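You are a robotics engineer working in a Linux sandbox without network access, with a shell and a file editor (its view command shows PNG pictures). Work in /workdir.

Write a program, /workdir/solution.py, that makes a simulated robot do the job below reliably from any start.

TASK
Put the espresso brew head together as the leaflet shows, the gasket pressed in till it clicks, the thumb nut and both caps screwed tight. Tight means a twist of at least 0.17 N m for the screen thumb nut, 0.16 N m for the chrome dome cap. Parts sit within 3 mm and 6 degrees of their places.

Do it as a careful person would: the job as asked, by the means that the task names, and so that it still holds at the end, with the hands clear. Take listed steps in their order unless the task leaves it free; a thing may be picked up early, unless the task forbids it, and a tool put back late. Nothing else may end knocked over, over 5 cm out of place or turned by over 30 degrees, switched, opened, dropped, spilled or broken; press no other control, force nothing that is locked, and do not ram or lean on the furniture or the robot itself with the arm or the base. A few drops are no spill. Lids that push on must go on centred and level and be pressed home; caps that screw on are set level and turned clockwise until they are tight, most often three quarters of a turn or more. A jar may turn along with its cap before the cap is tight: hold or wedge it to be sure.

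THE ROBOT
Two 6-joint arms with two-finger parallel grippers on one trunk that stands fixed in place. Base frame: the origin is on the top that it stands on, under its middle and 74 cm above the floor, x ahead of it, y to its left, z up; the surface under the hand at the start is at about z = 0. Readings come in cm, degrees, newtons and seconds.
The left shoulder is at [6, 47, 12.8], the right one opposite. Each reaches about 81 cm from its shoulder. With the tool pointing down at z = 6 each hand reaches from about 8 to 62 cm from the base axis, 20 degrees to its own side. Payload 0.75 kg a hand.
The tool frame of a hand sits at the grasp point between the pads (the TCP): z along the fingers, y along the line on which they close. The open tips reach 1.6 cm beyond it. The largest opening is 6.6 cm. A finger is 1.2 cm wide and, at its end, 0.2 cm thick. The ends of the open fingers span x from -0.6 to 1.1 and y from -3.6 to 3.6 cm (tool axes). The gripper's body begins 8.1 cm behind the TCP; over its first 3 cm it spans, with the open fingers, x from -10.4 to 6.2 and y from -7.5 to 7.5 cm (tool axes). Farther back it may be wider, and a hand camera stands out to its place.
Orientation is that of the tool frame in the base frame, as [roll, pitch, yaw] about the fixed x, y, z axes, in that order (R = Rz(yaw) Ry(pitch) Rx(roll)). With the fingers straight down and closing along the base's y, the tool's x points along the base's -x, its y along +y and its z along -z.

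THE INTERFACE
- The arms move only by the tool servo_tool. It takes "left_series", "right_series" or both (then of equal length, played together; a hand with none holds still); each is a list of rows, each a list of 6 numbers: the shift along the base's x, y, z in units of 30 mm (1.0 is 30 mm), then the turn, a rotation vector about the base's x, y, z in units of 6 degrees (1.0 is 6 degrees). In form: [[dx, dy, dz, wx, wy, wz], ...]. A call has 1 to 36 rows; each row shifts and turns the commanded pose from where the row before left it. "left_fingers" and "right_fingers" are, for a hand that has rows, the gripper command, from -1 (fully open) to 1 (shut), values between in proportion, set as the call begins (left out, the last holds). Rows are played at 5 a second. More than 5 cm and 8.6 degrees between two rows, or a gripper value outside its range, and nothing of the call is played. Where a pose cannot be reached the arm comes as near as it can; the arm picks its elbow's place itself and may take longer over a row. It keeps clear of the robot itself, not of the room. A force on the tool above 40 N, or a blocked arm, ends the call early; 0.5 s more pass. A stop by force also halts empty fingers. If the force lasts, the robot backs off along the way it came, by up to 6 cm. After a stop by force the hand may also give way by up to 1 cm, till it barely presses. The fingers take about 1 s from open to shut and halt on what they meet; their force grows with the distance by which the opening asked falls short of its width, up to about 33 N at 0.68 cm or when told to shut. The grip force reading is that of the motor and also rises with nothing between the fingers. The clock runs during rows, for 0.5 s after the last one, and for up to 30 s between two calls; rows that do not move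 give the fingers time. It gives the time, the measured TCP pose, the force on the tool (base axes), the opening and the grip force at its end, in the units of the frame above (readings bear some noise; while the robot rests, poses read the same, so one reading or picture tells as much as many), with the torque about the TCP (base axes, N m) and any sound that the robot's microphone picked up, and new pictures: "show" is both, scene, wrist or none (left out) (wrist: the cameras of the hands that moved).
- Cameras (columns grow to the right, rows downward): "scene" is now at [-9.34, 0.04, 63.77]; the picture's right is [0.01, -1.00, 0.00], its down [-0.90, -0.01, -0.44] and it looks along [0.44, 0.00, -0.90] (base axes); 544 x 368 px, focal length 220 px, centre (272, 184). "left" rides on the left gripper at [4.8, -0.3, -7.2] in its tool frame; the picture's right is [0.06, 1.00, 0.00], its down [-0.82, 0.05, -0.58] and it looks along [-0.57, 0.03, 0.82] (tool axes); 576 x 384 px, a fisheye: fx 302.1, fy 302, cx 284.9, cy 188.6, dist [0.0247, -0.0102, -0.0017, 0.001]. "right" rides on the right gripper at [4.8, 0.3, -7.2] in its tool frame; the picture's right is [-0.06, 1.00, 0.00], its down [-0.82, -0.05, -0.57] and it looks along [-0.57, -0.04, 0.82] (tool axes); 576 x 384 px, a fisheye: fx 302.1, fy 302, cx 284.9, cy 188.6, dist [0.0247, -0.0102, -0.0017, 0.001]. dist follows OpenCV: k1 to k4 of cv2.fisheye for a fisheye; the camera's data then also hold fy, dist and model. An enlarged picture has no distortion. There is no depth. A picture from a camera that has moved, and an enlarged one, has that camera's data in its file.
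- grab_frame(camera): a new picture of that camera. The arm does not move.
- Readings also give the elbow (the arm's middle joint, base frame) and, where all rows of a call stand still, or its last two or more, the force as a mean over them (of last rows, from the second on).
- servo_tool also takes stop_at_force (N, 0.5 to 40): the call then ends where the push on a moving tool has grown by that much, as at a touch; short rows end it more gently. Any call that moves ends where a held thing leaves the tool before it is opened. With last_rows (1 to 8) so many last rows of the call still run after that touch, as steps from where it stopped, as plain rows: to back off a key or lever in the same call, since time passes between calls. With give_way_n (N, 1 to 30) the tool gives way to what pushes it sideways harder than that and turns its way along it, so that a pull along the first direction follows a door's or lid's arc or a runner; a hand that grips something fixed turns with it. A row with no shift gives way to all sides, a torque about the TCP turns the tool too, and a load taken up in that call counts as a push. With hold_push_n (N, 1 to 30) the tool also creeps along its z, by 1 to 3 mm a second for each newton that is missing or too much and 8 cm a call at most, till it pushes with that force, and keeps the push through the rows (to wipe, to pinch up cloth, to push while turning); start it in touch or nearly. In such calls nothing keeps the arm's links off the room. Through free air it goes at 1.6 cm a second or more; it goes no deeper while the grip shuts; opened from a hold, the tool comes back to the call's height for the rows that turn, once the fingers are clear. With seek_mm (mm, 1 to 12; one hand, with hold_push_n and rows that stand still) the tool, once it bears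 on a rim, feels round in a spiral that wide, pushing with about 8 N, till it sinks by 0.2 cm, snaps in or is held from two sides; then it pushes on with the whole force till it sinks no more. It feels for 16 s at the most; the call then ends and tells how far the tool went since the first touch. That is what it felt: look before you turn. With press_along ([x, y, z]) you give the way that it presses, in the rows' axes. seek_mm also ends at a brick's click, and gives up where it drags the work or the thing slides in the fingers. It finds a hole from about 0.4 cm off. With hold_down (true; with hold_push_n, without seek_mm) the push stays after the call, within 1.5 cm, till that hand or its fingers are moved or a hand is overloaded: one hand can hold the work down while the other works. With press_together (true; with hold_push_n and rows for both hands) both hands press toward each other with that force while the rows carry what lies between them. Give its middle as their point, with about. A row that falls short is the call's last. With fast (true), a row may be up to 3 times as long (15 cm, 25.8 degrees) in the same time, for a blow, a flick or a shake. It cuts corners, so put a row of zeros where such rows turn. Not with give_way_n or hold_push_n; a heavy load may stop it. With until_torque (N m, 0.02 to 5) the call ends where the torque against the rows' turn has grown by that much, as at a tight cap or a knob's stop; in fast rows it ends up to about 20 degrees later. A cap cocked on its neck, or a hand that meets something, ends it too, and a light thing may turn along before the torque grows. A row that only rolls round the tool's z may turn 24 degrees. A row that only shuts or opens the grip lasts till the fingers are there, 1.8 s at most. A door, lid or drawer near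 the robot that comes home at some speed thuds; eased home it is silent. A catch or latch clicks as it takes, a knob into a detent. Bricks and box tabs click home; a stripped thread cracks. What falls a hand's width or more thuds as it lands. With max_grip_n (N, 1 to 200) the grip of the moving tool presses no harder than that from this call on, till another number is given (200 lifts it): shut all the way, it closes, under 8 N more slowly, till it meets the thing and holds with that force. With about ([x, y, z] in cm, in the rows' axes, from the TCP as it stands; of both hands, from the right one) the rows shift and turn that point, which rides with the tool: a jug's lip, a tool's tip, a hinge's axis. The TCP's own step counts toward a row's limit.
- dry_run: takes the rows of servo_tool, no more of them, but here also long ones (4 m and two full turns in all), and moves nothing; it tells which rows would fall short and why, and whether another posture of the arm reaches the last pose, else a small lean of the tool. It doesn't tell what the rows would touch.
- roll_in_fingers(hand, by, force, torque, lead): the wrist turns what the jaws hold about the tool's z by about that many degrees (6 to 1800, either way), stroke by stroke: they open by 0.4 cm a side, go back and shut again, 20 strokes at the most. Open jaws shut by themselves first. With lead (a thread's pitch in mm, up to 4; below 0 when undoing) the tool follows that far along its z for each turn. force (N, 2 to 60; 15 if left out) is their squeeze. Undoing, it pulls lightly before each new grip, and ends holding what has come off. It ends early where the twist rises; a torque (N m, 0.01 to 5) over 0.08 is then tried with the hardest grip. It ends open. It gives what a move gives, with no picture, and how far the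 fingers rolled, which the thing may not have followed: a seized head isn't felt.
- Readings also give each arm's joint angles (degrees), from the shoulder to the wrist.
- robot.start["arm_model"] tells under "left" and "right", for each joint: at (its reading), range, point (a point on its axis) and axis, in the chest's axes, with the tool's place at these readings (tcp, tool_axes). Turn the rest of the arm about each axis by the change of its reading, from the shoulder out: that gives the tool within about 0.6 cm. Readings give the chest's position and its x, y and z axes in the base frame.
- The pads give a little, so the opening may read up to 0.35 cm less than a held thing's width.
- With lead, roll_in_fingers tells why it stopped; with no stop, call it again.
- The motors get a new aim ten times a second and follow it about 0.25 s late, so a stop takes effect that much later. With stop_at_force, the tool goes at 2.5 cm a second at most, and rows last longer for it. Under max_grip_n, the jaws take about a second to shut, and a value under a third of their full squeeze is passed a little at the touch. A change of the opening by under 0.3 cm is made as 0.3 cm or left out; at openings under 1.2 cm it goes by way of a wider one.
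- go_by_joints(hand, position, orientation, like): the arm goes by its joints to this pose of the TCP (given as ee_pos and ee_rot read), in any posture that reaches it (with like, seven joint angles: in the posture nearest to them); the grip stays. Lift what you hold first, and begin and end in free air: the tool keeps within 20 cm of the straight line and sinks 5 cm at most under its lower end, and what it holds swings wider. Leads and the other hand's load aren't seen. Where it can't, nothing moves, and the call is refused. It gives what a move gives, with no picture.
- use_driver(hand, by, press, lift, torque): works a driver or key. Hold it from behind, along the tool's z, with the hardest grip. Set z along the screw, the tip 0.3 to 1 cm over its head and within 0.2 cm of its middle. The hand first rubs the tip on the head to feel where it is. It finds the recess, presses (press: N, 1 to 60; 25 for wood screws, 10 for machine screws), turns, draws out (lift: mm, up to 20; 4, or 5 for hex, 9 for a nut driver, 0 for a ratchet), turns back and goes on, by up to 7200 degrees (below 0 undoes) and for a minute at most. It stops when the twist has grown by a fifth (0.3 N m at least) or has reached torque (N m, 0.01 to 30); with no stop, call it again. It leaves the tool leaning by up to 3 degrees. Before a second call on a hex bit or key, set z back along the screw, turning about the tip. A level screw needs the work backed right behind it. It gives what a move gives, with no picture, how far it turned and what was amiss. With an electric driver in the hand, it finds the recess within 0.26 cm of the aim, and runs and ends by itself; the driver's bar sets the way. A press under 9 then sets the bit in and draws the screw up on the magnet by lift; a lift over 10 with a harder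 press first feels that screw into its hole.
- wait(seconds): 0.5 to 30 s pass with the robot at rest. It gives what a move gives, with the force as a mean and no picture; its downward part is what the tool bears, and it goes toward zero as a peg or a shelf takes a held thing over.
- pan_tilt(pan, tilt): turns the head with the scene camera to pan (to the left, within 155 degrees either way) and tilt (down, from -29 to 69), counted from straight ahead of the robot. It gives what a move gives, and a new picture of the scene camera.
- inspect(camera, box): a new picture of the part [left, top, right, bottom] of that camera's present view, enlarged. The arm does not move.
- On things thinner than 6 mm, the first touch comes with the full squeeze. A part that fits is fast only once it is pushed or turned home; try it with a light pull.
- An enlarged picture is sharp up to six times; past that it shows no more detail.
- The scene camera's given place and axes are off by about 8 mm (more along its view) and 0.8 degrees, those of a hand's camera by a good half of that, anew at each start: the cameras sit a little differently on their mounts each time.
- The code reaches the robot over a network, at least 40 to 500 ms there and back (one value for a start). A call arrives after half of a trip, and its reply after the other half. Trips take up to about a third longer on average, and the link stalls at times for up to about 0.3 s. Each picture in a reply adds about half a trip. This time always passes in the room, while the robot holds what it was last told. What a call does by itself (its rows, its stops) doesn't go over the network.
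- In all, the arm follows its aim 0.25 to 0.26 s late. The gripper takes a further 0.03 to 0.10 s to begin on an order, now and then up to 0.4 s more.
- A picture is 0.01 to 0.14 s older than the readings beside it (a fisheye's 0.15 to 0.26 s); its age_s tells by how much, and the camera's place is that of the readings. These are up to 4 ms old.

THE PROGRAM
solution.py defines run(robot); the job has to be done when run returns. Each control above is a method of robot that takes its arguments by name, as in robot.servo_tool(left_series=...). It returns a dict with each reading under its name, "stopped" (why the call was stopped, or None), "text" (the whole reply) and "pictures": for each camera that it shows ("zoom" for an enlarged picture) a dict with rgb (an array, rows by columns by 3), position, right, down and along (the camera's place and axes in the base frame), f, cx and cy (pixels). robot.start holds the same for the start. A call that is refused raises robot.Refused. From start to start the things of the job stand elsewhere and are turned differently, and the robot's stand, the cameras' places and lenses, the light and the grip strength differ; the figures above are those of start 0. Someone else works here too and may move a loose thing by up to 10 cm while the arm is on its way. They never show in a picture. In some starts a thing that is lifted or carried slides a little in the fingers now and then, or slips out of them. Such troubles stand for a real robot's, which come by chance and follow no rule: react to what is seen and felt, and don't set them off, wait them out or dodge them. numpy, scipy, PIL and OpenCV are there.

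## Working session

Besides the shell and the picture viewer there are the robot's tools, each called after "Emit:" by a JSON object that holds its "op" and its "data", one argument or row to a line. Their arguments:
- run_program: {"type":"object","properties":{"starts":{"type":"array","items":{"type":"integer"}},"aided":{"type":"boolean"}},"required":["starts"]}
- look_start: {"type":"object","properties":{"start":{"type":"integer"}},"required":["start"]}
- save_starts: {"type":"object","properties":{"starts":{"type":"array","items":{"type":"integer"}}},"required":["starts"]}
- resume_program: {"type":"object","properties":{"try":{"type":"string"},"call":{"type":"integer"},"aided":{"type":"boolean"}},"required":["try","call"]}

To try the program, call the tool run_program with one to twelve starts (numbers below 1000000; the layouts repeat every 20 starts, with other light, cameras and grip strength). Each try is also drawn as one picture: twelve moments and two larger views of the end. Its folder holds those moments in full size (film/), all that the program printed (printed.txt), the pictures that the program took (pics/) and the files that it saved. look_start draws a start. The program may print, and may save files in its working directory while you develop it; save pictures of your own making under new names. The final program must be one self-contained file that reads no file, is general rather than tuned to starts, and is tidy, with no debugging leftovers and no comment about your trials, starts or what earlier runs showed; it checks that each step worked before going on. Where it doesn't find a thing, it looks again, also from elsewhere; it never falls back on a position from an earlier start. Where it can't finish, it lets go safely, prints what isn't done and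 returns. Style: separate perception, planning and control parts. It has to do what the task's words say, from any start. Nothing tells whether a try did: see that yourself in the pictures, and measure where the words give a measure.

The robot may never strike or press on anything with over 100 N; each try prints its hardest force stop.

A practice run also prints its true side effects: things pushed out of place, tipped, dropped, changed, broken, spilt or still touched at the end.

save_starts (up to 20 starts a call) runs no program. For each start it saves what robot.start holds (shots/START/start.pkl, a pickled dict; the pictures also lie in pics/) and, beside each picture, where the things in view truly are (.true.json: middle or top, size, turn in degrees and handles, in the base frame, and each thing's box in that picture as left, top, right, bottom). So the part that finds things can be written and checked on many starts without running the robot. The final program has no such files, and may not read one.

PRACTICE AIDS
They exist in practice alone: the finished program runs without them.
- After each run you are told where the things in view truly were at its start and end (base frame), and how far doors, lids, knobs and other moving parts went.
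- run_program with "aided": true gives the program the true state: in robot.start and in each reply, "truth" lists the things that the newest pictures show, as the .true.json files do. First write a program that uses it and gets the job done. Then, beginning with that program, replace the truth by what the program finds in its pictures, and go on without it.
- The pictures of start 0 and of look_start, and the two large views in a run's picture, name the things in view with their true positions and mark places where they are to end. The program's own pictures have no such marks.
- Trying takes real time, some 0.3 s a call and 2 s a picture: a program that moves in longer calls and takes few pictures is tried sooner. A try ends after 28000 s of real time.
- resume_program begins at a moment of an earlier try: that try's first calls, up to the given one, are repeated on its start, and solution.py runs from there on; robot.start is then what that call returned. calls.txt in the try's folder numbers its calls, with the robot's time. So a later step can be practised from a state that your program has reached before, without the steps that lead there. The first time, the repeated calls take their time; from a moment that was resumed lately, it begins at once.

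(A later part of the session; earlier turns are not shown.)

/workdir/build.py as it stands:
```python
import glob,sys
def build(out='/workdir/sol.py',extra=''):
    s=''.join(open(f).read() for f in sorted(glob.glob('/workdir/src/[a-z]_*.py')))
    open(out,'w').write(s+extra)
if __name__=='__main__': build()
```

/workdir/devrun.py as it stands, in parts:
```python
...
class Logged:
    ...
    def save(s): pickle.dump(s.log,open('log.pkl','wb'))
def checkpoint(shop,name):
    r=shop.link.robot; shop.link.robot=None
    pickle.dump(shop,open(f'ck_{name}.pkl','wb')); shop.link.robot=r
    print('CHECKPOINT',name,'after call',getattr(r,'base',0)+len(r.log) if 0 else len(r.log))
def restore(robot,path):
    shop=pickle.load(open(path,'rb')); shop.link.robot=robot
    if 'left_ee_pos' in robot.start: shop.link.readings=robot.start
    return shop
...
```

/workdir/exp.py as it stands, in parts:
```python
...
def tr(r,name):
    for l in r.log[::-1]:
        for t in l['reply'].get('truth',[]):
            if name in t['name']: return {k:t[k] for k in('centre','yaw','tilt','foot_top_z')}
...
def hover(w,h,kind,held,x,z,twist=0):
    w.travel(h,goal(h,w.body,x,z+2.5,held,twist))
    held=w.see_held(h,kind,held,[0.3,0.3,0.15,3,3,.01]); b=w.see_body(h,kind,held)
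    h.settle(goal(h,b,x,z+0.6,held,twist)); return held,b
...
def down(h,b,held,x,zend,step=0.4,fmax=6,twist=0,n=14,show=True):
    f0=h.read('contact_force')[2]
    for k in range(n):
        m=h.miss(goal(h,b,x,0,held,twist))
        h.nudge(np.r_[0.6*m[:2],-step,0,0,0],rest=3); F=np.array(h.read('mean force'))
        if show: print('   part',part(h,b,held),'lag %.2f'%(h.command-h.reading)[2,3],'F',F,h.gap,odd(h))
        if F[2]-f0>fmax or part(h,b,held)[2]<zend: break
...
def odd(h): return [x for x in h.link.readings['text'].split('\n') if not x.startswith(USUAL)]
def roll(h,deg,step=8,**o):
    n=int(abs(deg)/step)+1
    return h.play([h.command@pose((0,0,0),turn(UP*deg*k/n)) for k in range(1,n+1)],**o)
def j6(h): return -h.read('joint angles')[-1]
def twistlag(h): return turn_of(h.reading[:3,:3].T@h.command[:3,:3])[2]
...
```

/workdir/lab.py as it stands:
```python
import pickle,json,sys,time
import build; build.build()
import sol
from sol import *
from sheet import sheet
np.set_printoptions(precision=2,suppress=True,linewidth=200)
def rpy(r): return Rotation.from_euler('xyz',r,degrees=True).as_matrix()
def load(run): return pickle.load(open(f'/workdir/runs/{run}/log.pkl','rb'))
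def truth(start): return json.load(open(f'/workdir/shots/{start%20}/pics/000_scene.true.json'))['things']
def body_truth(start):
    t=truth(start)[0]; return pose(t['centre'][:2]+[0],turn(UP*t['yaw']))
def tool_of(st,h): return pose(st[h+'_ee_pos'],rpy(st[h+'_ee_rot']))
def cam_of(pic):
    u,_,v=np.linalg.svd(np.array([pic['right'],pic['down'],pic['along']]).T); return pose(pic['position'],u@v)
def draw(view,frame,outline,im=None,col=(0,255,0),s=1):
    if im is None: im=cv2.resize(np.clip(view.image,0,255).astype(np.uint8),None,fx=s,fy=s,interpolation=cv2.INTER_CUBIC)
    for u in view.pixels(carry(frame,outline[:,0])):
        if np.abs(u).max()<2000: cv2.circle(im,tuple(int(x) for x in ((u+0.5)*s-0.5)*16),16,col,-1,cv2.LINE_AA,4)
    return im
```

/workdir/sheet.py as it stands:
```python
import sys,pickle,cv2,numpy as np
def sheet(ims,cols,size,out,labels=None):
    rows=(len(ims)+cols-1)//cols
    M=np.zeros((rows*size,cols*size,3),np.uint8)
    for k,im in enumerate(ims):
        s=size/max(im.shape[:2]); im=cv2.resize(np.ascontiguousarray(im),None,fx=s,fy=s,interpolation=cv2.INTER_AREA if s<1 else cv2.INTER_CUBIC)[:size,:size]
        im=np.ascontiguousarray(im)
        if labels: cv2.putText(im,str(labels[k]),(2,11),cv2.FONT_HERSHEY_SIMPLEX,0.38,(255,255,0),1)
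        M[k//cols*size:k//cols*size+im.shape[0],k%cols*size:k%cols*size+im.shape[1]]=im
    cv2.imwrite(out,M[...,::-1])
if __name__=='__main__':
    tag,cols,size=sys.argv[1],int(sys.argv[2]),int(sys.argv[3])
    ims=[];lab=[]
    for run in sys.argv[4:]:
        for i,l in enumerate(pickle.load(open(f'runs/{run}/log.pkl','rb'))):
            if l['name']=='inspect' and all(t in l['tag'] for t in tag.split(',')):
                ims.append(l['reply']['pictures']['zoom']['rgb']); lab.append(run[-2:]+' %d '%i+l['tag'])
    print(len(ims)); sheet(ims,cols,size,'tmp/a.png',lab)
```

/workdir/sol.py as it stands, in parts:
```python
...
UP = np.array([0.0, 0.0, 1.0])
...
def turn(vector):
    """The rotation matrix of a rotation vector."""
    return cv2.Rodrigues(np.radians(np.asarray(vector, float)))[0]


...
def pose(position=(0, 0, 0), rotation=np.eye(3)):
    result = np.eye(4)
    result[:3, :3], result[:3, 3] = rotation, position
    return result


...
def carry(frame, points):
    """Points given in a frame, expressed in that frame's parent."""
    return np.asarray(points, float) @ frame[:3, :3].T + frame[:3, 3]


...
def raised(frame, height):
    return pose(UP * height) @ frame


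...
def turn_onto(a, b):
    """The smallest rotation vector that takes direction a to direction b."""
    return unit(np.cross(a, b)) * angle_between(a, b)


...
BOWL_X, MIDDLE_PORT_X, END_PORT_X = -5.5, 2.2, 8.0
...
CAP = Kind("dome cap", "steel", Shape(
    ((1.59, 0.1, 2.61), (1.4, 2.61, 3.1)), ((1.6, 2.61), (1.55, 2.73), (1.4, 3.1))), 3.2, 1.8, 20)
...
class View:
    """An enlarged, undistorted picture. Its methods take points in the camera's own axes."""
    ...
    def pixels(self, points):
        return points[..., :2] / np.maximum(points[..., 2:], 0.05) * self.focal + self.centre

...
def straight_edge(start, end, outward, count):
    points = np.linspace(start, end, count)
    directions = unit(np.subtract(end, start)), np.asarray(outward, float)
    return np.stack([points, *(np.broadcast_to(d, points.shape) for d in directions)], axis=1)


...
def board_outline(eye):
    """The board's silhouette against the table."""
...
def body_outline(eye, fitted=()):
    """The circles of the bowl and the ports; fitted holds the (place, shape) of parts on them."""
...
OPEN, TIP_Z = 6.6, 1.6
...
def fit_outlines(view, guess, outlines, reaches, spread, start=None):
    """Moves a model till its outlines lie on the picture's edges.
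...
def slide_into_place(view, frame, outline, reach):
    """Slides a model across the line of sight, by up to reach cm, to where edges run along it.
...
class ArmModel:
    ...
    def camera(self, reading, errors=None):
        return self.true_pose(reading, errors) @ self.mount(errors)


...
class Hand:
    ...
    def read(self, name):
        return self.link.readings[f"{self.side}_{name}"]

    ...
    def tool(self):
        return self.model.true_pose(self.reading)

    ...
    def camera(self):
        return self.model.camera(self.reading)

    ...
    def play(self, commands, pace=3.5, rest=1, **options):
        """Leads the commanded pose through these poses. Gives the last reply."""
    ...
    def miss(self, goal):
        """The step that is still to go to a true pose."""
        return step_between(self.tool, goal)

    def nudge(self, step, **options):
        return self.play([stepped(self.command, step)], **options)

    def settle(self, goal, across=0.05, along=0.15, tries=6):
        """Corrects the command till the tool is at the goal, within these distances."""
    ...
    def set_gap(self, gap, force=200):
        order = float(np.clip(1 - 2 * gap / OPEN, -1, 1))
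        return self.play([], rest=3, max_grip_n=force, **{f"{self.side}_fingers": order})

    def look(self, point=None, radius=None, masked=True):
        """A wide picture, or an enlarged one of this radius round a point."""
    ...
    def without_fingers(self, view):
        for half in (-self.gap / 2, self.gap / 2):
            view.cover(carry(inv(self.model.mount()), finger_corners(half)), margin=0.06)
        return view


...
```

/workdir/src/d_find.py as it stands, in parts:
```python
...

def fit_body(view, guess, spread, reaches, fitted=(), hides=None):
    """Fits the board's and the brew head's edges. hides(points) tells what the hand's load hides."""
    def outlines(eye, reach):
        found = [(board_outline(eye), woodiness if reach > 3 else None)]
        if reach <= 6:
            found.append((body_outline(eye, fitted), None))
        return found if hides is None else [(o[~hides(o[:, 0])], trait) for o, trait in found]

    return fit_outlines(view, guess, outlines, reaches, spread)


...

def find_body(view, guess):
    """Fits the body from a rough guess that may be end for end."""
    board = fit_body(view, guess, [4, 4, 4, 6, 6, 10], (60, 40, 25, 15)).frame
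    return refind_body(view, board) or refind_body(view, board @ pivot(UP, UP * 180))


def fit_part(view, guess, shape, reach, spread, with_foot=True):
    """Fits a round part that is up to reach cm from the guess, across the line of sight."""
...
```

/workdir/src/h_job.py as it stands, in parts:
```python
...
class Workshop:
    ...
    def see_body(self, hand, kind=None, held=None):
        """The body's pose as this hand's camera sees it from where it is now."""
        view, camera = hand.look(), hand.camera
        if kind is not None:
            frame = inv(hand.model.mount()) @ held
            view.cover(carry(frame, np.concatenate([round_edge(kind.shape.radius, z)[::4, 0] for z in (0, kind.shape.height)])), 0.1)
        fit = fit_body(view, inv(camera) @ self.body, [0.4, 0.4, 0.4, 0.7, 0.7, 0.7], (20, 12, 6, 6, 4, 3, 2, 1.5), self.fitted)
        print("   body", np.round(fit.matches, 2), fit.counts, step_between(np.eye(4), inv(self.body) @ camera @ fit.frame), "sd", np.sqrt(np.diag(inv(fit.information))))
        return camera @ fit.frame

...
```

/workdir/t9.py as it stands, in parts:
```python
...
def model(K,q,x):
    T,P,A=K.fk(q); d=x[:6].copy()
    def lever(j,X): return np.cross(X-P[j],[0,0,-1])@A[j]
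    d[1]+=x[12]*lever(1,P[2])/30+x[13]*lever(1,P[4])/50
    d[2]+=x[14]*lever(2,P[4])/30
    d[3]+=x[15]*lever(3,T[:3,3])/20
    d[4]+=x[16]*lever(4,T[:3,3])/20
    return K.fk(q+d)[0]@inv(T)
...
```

View /workdir/tmp/a.png

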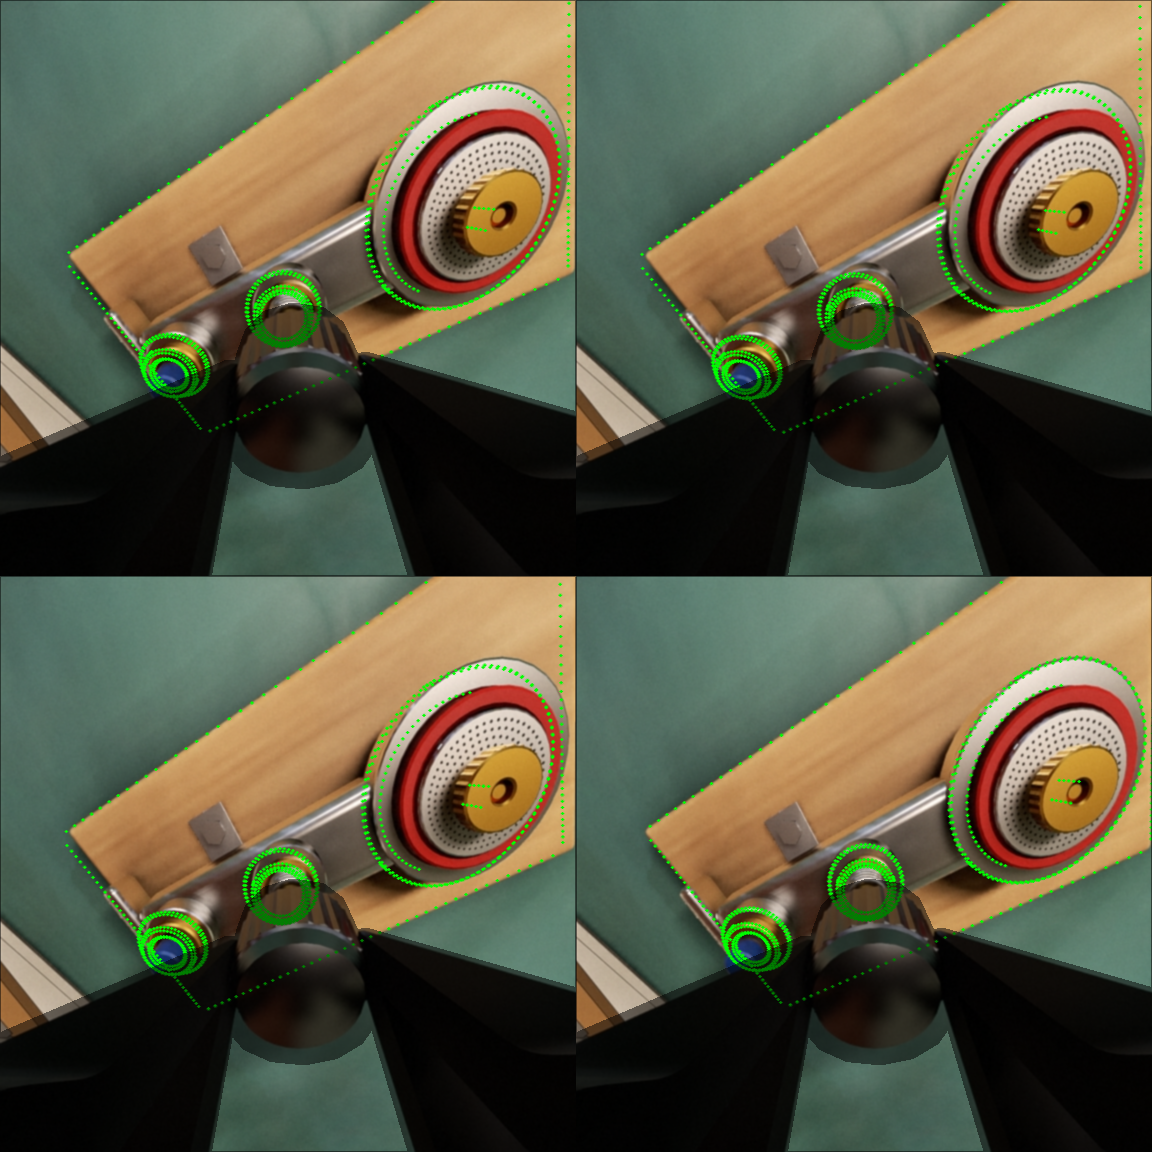

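```bash
cd /workdir && python3 - <<'EOF'
p='src/d_find.py'; s=open(p).read()
a=s.index('def fit_body('); b=s.index('def find_body(')
s=s[:a]+'''def fit_body(view, guess, spread, reaches, fitted=(), start=None):
    """Fits the board's edges and, in the narrower searches, the brew head's."""
    def outlines(eye, reach):
        found = [(board_outline(eye), woodiness if reach > 3 else None)]
        return found + [(body_outline(eye, fitted), None)] if reach <= 6 else found

    return fit_outlines(view, guess, outlines, reaches, spread, start)


def refind_body(view, guess, fitted=(), spread=(2, 2, 2, 3, 3, 3)):
    """Fits the body from a guess that is a few cm off at most. Gives None if it does not fit."""
    board = fit_body(view, guess, spread, (30, 15, 8)).frame
    slid, _ = slide_into_place(view, board, body_outline(inv(board)[:3, 3], fitted), 1.5)
    fit = max((fit_body(view, guess, spread, (6, 6, 4, 3, 2, 1.5, 1.5), fitted, start)
               for start in (guess, board, slid)), key=lambda each: sum(each.matches))
    return fit if fit.matches[0] > 0.6 and fit.matches[1] > 0.65 else None


'''+s[b:]
open(p,'w').write(s)
p='src/h_job.py'; s=open(p).read()
s=s.replace("fit = fit_body(view, inv(camera) @ self.body, [0.4, 0.4, 0.4, 0.7, 0.7, 0.7], (20, 12, 6, 6, 4, 3, 2, 1.5), self.fitted)","fit = refind_body(view, inv(camera) @ self.body, self.fitted, [1, 1, 0.3, 0.7, 0.7, 2])")
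open(p,'w').write(s)
EOF
python3 build.py
cat >> exp.py <<'EOF'
def caps(r): return [(t['centre'],t['tilt'],t['foot_top_z']) for l in r.log[-1:] for t in l['reply'].get('truth',[]) if 'cap' in t['name'] and t['centre'][2]>5]
def stroke2(w,h,r,kind,p,force,torque):
    h.set_gap(kind.width+1.0)
    roll(h,-140-j6(h)); b=w.b
    view=h.look(p+UP*kind.shape.height/2,kind.shape.radius+1.5); cam=h.camera
    fit=fit_part(view,inv(cam)@pose(p,b[:3,:3]),kind.shape,0.5,[0.3,0.3,0.2,0.4,0.4,0.01],False)
    seen=(cam@fit.frame)[:3,3]; loc=carry(inv(b),seen)
    T=h.tool; R=turn(turn_onto(T[:3,2],-b[:3,2]))@T[:3,:3]
    g=pose(seen+b[:3,2]*(kind.shape.height-kind.depth+TIP_Z),R)
    ok=h.settle(g,0.08,0.3); m=h.miss(g)
    h.set_gap(0,force); a0=j6(h); gap=h.gap
    h.play([raised(h.reading,-0.5)],rest=2); F=h.read('mean force')
    roll(h,140-j6(h),until_torque=torque)
    print('  match %.2f'%fit.matches[0],'seen',loc,'miss',m[:3],'gap',gap,h.gap,'rolled %.0f'%(j6(h)-a0),'T',h.read('torque')[2],'F',F,h.read('contact_force'),odd(h),caps(r),tr(r,'body')['centre'])
    return seen
EOF
cat > solution.py <<'EOF'
import sys; sys.path.insert(0,'/workdir')
from exp import *
def run(robot):
    r=Logged(robot)
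    try:
        w=restore(r,'/workdir/runs/026_start11/ck_cap0.pkl'); h=w.hands[1]; held=w.held
        h.nudge(np.r_[UP*3,0,0,0])
        held,b=hover(w,h,CAP,held,MIDDLE_PORT_X,9.0); w.b=b
        down(h,b,held,MIDDLE_PORT_X,6.0,0.4,6); h.look(carry(b,[MIDDLE_PORT_X,0,8]),3.5); print(caps(r))
        checkpoint(w,'cap1')
        p=(h.tool@held)[:3,3]
        a=j6(h); roll(h,140-j6(h),until_torque=0.12); print(a,j6(h),h.read('torque'),odd(h),caps(r))
        for k in range(8):
            if h.link.readings['stopped']: break
            p=stroke2(w,h,r,CAP,p,20,0.12)
        h.set_gap(0,200)
        for k in range(8):
            roll(h,4,rest=3); print('  j6 %.1f lag %.1f'%(j6(h),twistlag(h)),h.read('torque')[2],h.read('mean force'),odd(h))
        print(caps(r)); checkpoint(w,'cap2')
    finally: r.save()
EOF
```

```text
(no output)
```

Emit:
{"op": "resume_program", "data": {
  "try": "026_start11",
  "call": 426,
  "aided": true
}}

```text
start 11: the program crashed; ended at 776 s after 100 calls; force stops 0; side effects: brew cap1 is still touched; picture: runs/027_start11/film.png
truly, at the start (base frame, cm): brew head body middle [27.8, -0.7, 4.1], turned -2.0 degrees; brass diffuser middle [5.8, 21.6, 0.8], turned 27.0 degrees; shower screen middle [33.6, 32.6, 0.6], turned 30.0 degrees; brass valve pin middle [3.8, -14.7, 2.0], turned 13.0 degrees; valve spring middle [33.5, -44.2, 1.2], turned 122.0 degrees; blue jet filter middle [37.4, -13.9, 2.0], turned 141.0 degrees; group gasket middle [27.3, 12.7, 0.8], turned -135.0 degrees; screen thumb nut middle [11.5, 4.5, 0.7], turned 24.0 degrees; chrome dome cap middle [13.4, -21.5, 1.7], turned 108.0 degrees; chrome dome cap middle [32.9, -29.3, 1.7], turned -153.0 degrees; leaflet middle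 [57.5, -5.9, 13.3], turned -93.0 degrees
truly, at the end (base frame, cm): brew head body middle [27.6, -0.3, 4.1], turned -5.0 degrees; shower screen middle [22.1, 0.2, 6.4], turned -148.0 degrees; brass valve pin middle [29.8, -0.5, 7.0], turned -3.0 degrees; blue jet filter middle [35.6, -0.9, 7.0], turned 152.0 degrees; group gasket middle [22.2, 0.2, 6.0], turned -150.0 degrees; screen thumb nut middle [22.2, 0.2, 7.7], turned -1.0 degrees; chrome dome cap middle [13.4, -21.5, 1.7], turned 108.0 degrees; chrome dome cap middle [29.8, -0.5, 8.6], turned 19.0 degrees; leaflet middle [57.5, -5.9, 13.3], turned -93.0 degrees
r); short by 0.1 cm and 8.0 degrees)'] [([29.8, -0.5, 8.6], 0, [7.0, 10.3])] [27.6, -0.3, 4.1]
  match 0.74 seen [ 2.12 -0.1   6.88] miss [-0.04 -0.01 -0.19] gap 3.04 3.04 rolled 0 T 0.05 F [-0.25, 0.29, 6.2] [-0.5, -0.4, 3.8] ['right hand out of reach, approached as far as the arm can: row 1 (row 1: joint 6 at its end (1 is at the shoulder); short by 0.1 cm and 8.0 degrees)'] [([29.8, -0.5, 8.6], 0, [7.0, 10.3])] [27.6, -0.3, 4.1]
  match 0.71 seen [ 2.11 -0.1   6.89] miss [-0.09 -0.04 -0.32] gap 3.04 3.04 rolled 0 T -0.03 F [-0.99, -0.99, 8.95] [-0.7, -2.0, 9.8] ['right hand out of reach, approached as far as the arm can: row 1 (row 1: joint 6 at its end (1 is at the shoulder); short by 0.1 cm and 8.0 degrees)'] [([29.8, -0.5, 8.6], 0, [7.0, 10.3])] [27.6, -0.3, 4.1]
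  match 0.76 seen [ 2.14 -0.12  6.87] miss [-0.01 -0.04  0.07] gap 3.04 3.04 rolled 0 T -0.01 F [-0.01, 0.67, 8.61] [-0.4, -0.8, 6.7] ['right hand out of reach, approached as far as the arm can: row 1 (row 1: joint 6 at its end (1 is at the shoulder); short by 0.1 cm and 8.0 degrees)'] [([29.8, -0.5, 8.6], 0, [7.0, 10.3])] [27.6, -0.3, 4.1]
  match 0.66 seen [ 2.11 -0.1   6.86] miss [-0.05  0.01  0.05] gap 3.04 3.04 rolled 0 T 0.03 F [-2.22, -3.37, 5.7] [-3.5, -3.8, 3.7] ['right hand out of reach, approached as far as the arm can: row 1 (row 1: joint 6 at its end (1 is at the shoulder); short by 0.1 cm and 8.0 degrees)'] [([29.8, -0.5, 8.6], 0, [7.0, 10.3])] [27.6, -0.3, 4.1]
  match 0.60 seen [ 2.15 -0.13  6.88] miss [-0.03  0.03  0.1 ] gap 3.04 3.04 rolled 0 T 0.0 F [0.32, 1.06, 9.75] [0.3, 1.2, 9.5] ['right hand out of reach, approached as far as the arm can: row 1 (row 1: joint 6 at its end (1 is at the shoulder); short by 0.1 cm and 8.0 degrees)'] [([29.8, -0.5, 8.6], 0, [7.0, 10.3])] [27.6, -0.3, 4.1]
Traceback (most recent call last):
  File "solution.py", line 18, in run
    roll(h,4,rest=3); print('  j6 %.1f lag %.1f'%(j6(h),twistlag(h)),h.read('torque')[2],h.read('mean force'),odd(h))
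                                                                                         ~~~~~~^^^^^^^^^^^^^^
  File "/workdir/sol.py", line 927, in read
    return self.link.readings[f"{self.side}_{name}"]
           ~~~~~~~~~~~~~~~~~~^^^^^^^^^^^^^^^^^^^^^^^
KeyError: 'right_mean force'
```

```bash
cd /workdir && head -20 runs/027_start11/printed.txt
```

```text
   held dome cap [0.71] top [ 0.05 -0.01 -0.34] axis [-2.08  0.84]
   body [0.96 0.82] [np.int64(76), np.int64(535)] [-0.04 -0.04 -0.03 -0.12  0.26  0.04] sd [0.01 0.01 0.01 0.08 0.08 0.04]
   part [ 2.29 -0.12  9.15] lag 1.13 F [ 3.58  7.23 -0.04] 3.09 []
   part [ 2.28 -0.17  8.85] lag 1.03 F [ 3.81  7.06 -0.67] 3.09 []
   part [ 2.27 -0.2   8.5 ] lag 0.98 F [ 3.53  6.46 -0.35] 3.09 []
   part [ 2.29 -0.06  8.3 ] lag 0.78 F [ 3.03  5.93 -0.01] 3.09 []
   part [ 2.17 -0.04  7.98] lag 0.70 F [3.02 5.61 0.02] 3.09 []
   part [ 2.12 -0.    7.68] lag 0.60 F [ 2.63  5.22 -0.27] 3.09 []
   part [ 2.15 -0.04  7.34] lag 0.54 F [2.58 4.76 0.11] 3.09 []
   part [ 2.23 -0.08  7.03] lag 0.45 F [2.07 4.51 0.09] 3.09 []
   part [ 2.18 -0.02  6.97] lag 0.11 F [1.57 3.45 6.06] 3.09 []
   part [2.2  0.01 6.95] lag -0.27 F [-0.15 -0.37  9.24] 3.07 []
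[([29.8, -0.5, 8.7], 0, [7.1, 10.4])]
CHECKPOINT cap1 after call 21
1.5 -137.3 [-0.11, 0.09, 0.07] [] [([29.8, -0.5, 8.7], 0, [7.0, 10.3])]
  match 0.68 seen [ 2.13 -0.12  6.9 ] miss [-0.08 -0.01  0.03] gap 3.07 3.07 rolled -40 T 0.05 F [-0.6, -2.07, 2.51] [-1.7, -4.2, 1.8] ['right hand out of reach, approached as far as the arm can: row 6 (row 6: joint 6 at its end (1 is at the shoulder); short by 0.1 cm and 7.0 degrees)'] [([29.8, -0.5, 8.6], 0, [7.0, 10.3])] [27.6, -0.3, 4.1]
  match 0.69 seen [ 2.15 -0.12  6.84] miss [ 0.04 -0.02 -0.26] gap 3.07 3.07 rolled 0 T 0.0 F [-1.97, -3.63, 8.43] [-2.0, -4.8, 7.2] ['right hand out of reach, approached as far as the arm can: row 1 (row 1: joint 6 at its end (1 is at the shoulder); short by 0.1 cm and 8.0 degrees)'] [([29.8, -0.5, 8.6], 0, [7.0, 10.3])] [27.6, -0.3, 4.1]
  match 0.70 seen [ 2.14 -0.08  7.01] miss [0.02 0.06 0.18] gap 3.04 3.04 rolled 0 T 0.05 F [-2.36, -4.1, 2.93] [-3.4, -6.4, 3.4] ['right hand out of reach, approached as far as the arm can: row 1 (row 1: joint 6 at its end (1 is at the shoulder); short by 0.1 cm and 8.0 degrees)'] [([29.8, -0.5, 8.6], 0, [7.0, 10.3])] [27.6, -0.3, 4.1]
  match 0.74 seen [ 2.12 -0.1   6.88] miss [-0.04 -0.01 -0.19] gap 3.04 3.04 rolled 0 T 0.05 F [-0.25, 0.29, 6.2] [-0.5, -0.4, 3.8] ['right hand out of reach, approached as far as the arm can: row 1 (row 1: joint 6 at its end (1 is at the shoulder); short by 0.1 cm and 8.0 degrees)'] [([29.8, -0.5, 8.6], 0, [7.0, 10.3])] [27.6, -0.3, 4.1]
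  match 0.71 seen [ 2.11 -0.1   6.89] miss [-0.09 -0.04 -0.32] gap 3.04 3.04 rolled 0 T -0.03 F [-0.99, -0.99, 8.95] [-0.7, -2.0, 9.8] ['right hand out of reach, approached as far as the arm can: row 1 (row 1: joint 6 at its end (1 is at the shoulder); short by 0.1 cm and 8.0 degrees)'] [([29.8, -0.5, 8.6], 0, [7.0, 10.3])] [27.6, -0.3, 4.1]
```

```bash
cd /workdir && sed -i "s/def j6(h): return -h.read('joint angles')\[-1\]/def j6(h): return h.read('joint angles')[-1]*(-1 if h.side=='left' else 1)/" exp.py && cat > solution.py <<'EOF'
import sys; sys.path.insert(0,'/workdir')
from exp import *
def run(robot):
    r=Logged(robot)
    try:
        w=restore(r,'/workdir/runs/027_start11/ck_cap1.pkl'); h=w.hands[1]; held=w.held
        p=(h.tool@held)[:3,3]
        a=j6(h); roll(h,140-j6(h),until_torque=0.12); print(a,j6(h),h.read('torque'),odd(h),caps(r))
        for k in range(8):
            if h.link.readings['stopped']: break
            p=stroke2(w,h,r,CAP,p,20,0.12)
        h.set_gap(0,200)
        for k in range(8):
            roll(h,4,rest=3); print('  j6 %.1f lag %.1f'%(j6(h),twistlag(h)),h.read('torque')[2],h.read('mean force'),odd(h))
        print(caps(r)); checkpoint(w,'cap2')
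    finally: r.save()
EOF
```

```text
(no output)
```

Emit:
{"op": "resume_program", "data": {
  "try": "027_start11",
  "call": 447,
  "aided": true
}}

```text
start 11: the program ran to its end; ended at 798 s after 54 calls; force stops 0; side effects: brew cap1 is still touched; picture: runs/028_start11/film.png
truly, at the start (base frame, cm): brew head body middle [27.8, -0.7, 4.1], turned -2.0 degrees; brass diffuser middle [5.8, 21.6, 0.8], turned 27.0 degrees; shower screen middle [33.6, 32.6, 0.6], turned 30.0 degrees; brass valve pin middle [3.8, -14.7, 2.0], turned 13.0 degrees; valve spring middle [33.5, -44.2, 1.2], turned 122.0 degrees; blue jet filter middle [37.4, -13.9, 2.0], turned 141.0 degrees; group gasket middle [27.3, 12.7, 0.8], turned -135.0 degrees; screen thumb nut middle [11.5, 4.5, 0.7], turned 24.0 degrees; chrome dome cap middle [13.4, -21.5, 1.7], turned 108.0 degrees; chrome dome cap middle [32.9, -29.3, 1.7], turned -153.0 degrees; leaflet middle [57.5, -5.9, 13.3], turned -93.0 degrees
truly, at the end (base frame, cm): brew head body middle [27.6, -0.3, 4.1], turned -5.0 degrees; shower screen middle [22.1, 0.2, 6.4], turned -148.0 degrees; brass valve pin middle [29.8, -0.5, 7.0], turned -3.0 degrees; valve spring middle [29.8, -0.5, 7.8], turned 178.0 degrees; blue jet filter middle [35.6, -0.9, 7.0], turned 152.0 degrees; group gasket middle [22.2, 0.2, 6.0], turned -150.0 degrees; screen thumb nut middle [22.2, 0.2, 7.7], turned -1.0 degrees; chrome dome cap middle [13.4, -21.5, 1.7], turned 108.0 degrees; chrome dome cap middle [29.8, -0.5, 8.3], turned -167.0 degrees; leaflet middle [57.5, -5.9, 13.3], turned -93.0 degrees
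-1.5 140.5 [0.05, 0.08, 0.02] [] [([29.8, -0.5, 8.7], 0, [7.0, 10.3])]
  match 0.79 seen [ 2.11 -0.08  6.88] miss [-0.05 -0.02  0.05] gap 3.15 3.13 rolled 281 T 0.04 F [-1.49, -3.64, 1.47] [-1.7, -3.9, 0.5] [] [([29.8, -0.5, 8.5], 0, [6.9, 10.2])] [27.6, -0.3, 4.1]
  match 0.68 seen [ 2.1  -0.08  6.77] miss [-0.01 -0.04 -0.06] gap 3.13 3.13 rolled 280 T 0.03 F [-1.03, -3.64, 0.81] [-0.9, -1.1, -0.2] [] [([29.8, -0.5, 8.4], 0, [6.8, 10.1])] [27.6, -0.3, 4.1]
  match 0.75 seen [ 2.12 -0.06  6.66] miss [ 0.04 -0.06 -0.11] gap 3.04 3.04 rolled 280 T 0.06 F [-0.72, -2.29, 0.76] [-0.4, -3.3, 0.6] [] [([29.8, -0.5, 8.3], 0, [6.7, 10.0])] [27.6, -0.3, 4.1]
  match 0.67 seen [ 2.13 -0.09  6.53] miss [0.01 0.06 0.21] gap 3.13 3.07 rolled 96 T -0.18 F [-1.67, -3.89, 0.69] [-1.0, -1.7, 1.4] ['stopped in row 13 (right hand): the torque grew by the amount asked; the commanded pose is now the measured one'] [([29.8, -0.5, 8.3], 0, [6.6, 9.9])] [27.6, -0.3, 4.1]
  j6 -43.1 lag 2.3 0.18 [0.24, -0.4, -0.07] []
  j6 -39.5 lag 2.7 0.24 [0.14, -0.44, 0.07] []
  j6 -35.5 lag 2.7 0.3 [0.73, 0.14, 0.09] []
  j6 -32.0 lag 3.3 0.28 [2.18, 3.6, 4.18] []
  j6 -28.0 lag 3.3 0.32 [-0.53, -2.43, 0.17] []
  j6 -25.3 lag 4.8 0.53 [0.15, -1.97, -0.08] []
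  j6 -21.5 lag 5.0 0.59 [0.01, -2.05, 0.32] []
  j6 -16.6 lag 4.1 0.44 [-0.56, -3.3, 0.54] []
[([29.8, -0.5, 8.3], 0, [6.6, 9.9])]
CHECKPOINT cap2 after call 54
```

```bash
cd /workdir; for d in runs/010_start2* runs/02[0-8]*; do echo $d $(stat -c %y $d/printed.txt | cut -c12-19) $(stat -c %y $d/log.pkl | cut -c12-19) $(wc -l < $d/calls.txt); done; du -sh runs; df -h . | tail -1; nproc
cat > v5.py <<'EOF'
from lab import *
import devrun
ims=[]
for run,ck,idx in (('026_start11','ck_cap0',(53,74,14,33)),):
  L=load(run); w=pickle.load(open(f'runs/{run}/{ck}.pkl','rb')); h=w.hands[1]
  for i in idx:
    l=L[i]; v=View(l['reply']['pictures']['zoom']); rd=tool_of(l['state'],'right'); cam=h.model.camera(rd); h.link.readings=l['state']; h.without_fingers(v)
    f=refind_body(v,inv(cam)@w.body,w.fitted).frame
    im=None
    for z,col in ((5,(255,0,0)),(6,(0,255,0)),(7,(0,0,255)),(8,(255,255,0))):
        im=draw(v,f,straight_edge((10.5,-3,z),(10.5,3,z),UP,13),im,col,s=2)
    c=v.pixels(carry(f,[9.5,0,6]))*2; c=np.clip(c,220,1152-220).astype(int)
    ims.append(im[c[1]-220:c[1]+220,c[0]-220:c[0]+220])
sheet(ims,4,330,'tmp/a.png')
EOF
python3 v5.py
```

```text
runs/010_start20 20:57:16 20:59:24 87
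runs/010_start21 20:57:03 20:58:59 81
runs/010_start22 20:57:19 20:59:29 87
runs/010_start23 20:57:34 20:59:38 87
runs/010_start24 20:57:18 20:59:14 81
runs/010_start25 20:56:59 20:59:00 81
runs/010_start26 20:57:01 20:59:22 80
runs/010_start27 20:57:18 20:59:25 81
runs/010_start28 20:57:02 20:59:19 81
runs/010_start29 20:57:35 20:59:31 81
runs/020_start11 22:19:53 22:19:53 285
runs/021_start11 22:27:09 22:27:09 280
runs/022_start11 22:34:55 22:34:55 303
runs/023_start11 22:36:47 22:36:47 291
runs/024_start11 22:39:17 22:39:17 323
runs/025_start11 22:43:29 22:43:29 406
runs/026_start11 22:48:45 22:48:45 426
runs/027_start11 22:55:35 22:55:35 526
runs/028_start11 23:00:09 23:00:09 501
1.2G	runs
/dev/vda        252G  3.0G   79G   4% /
2
```

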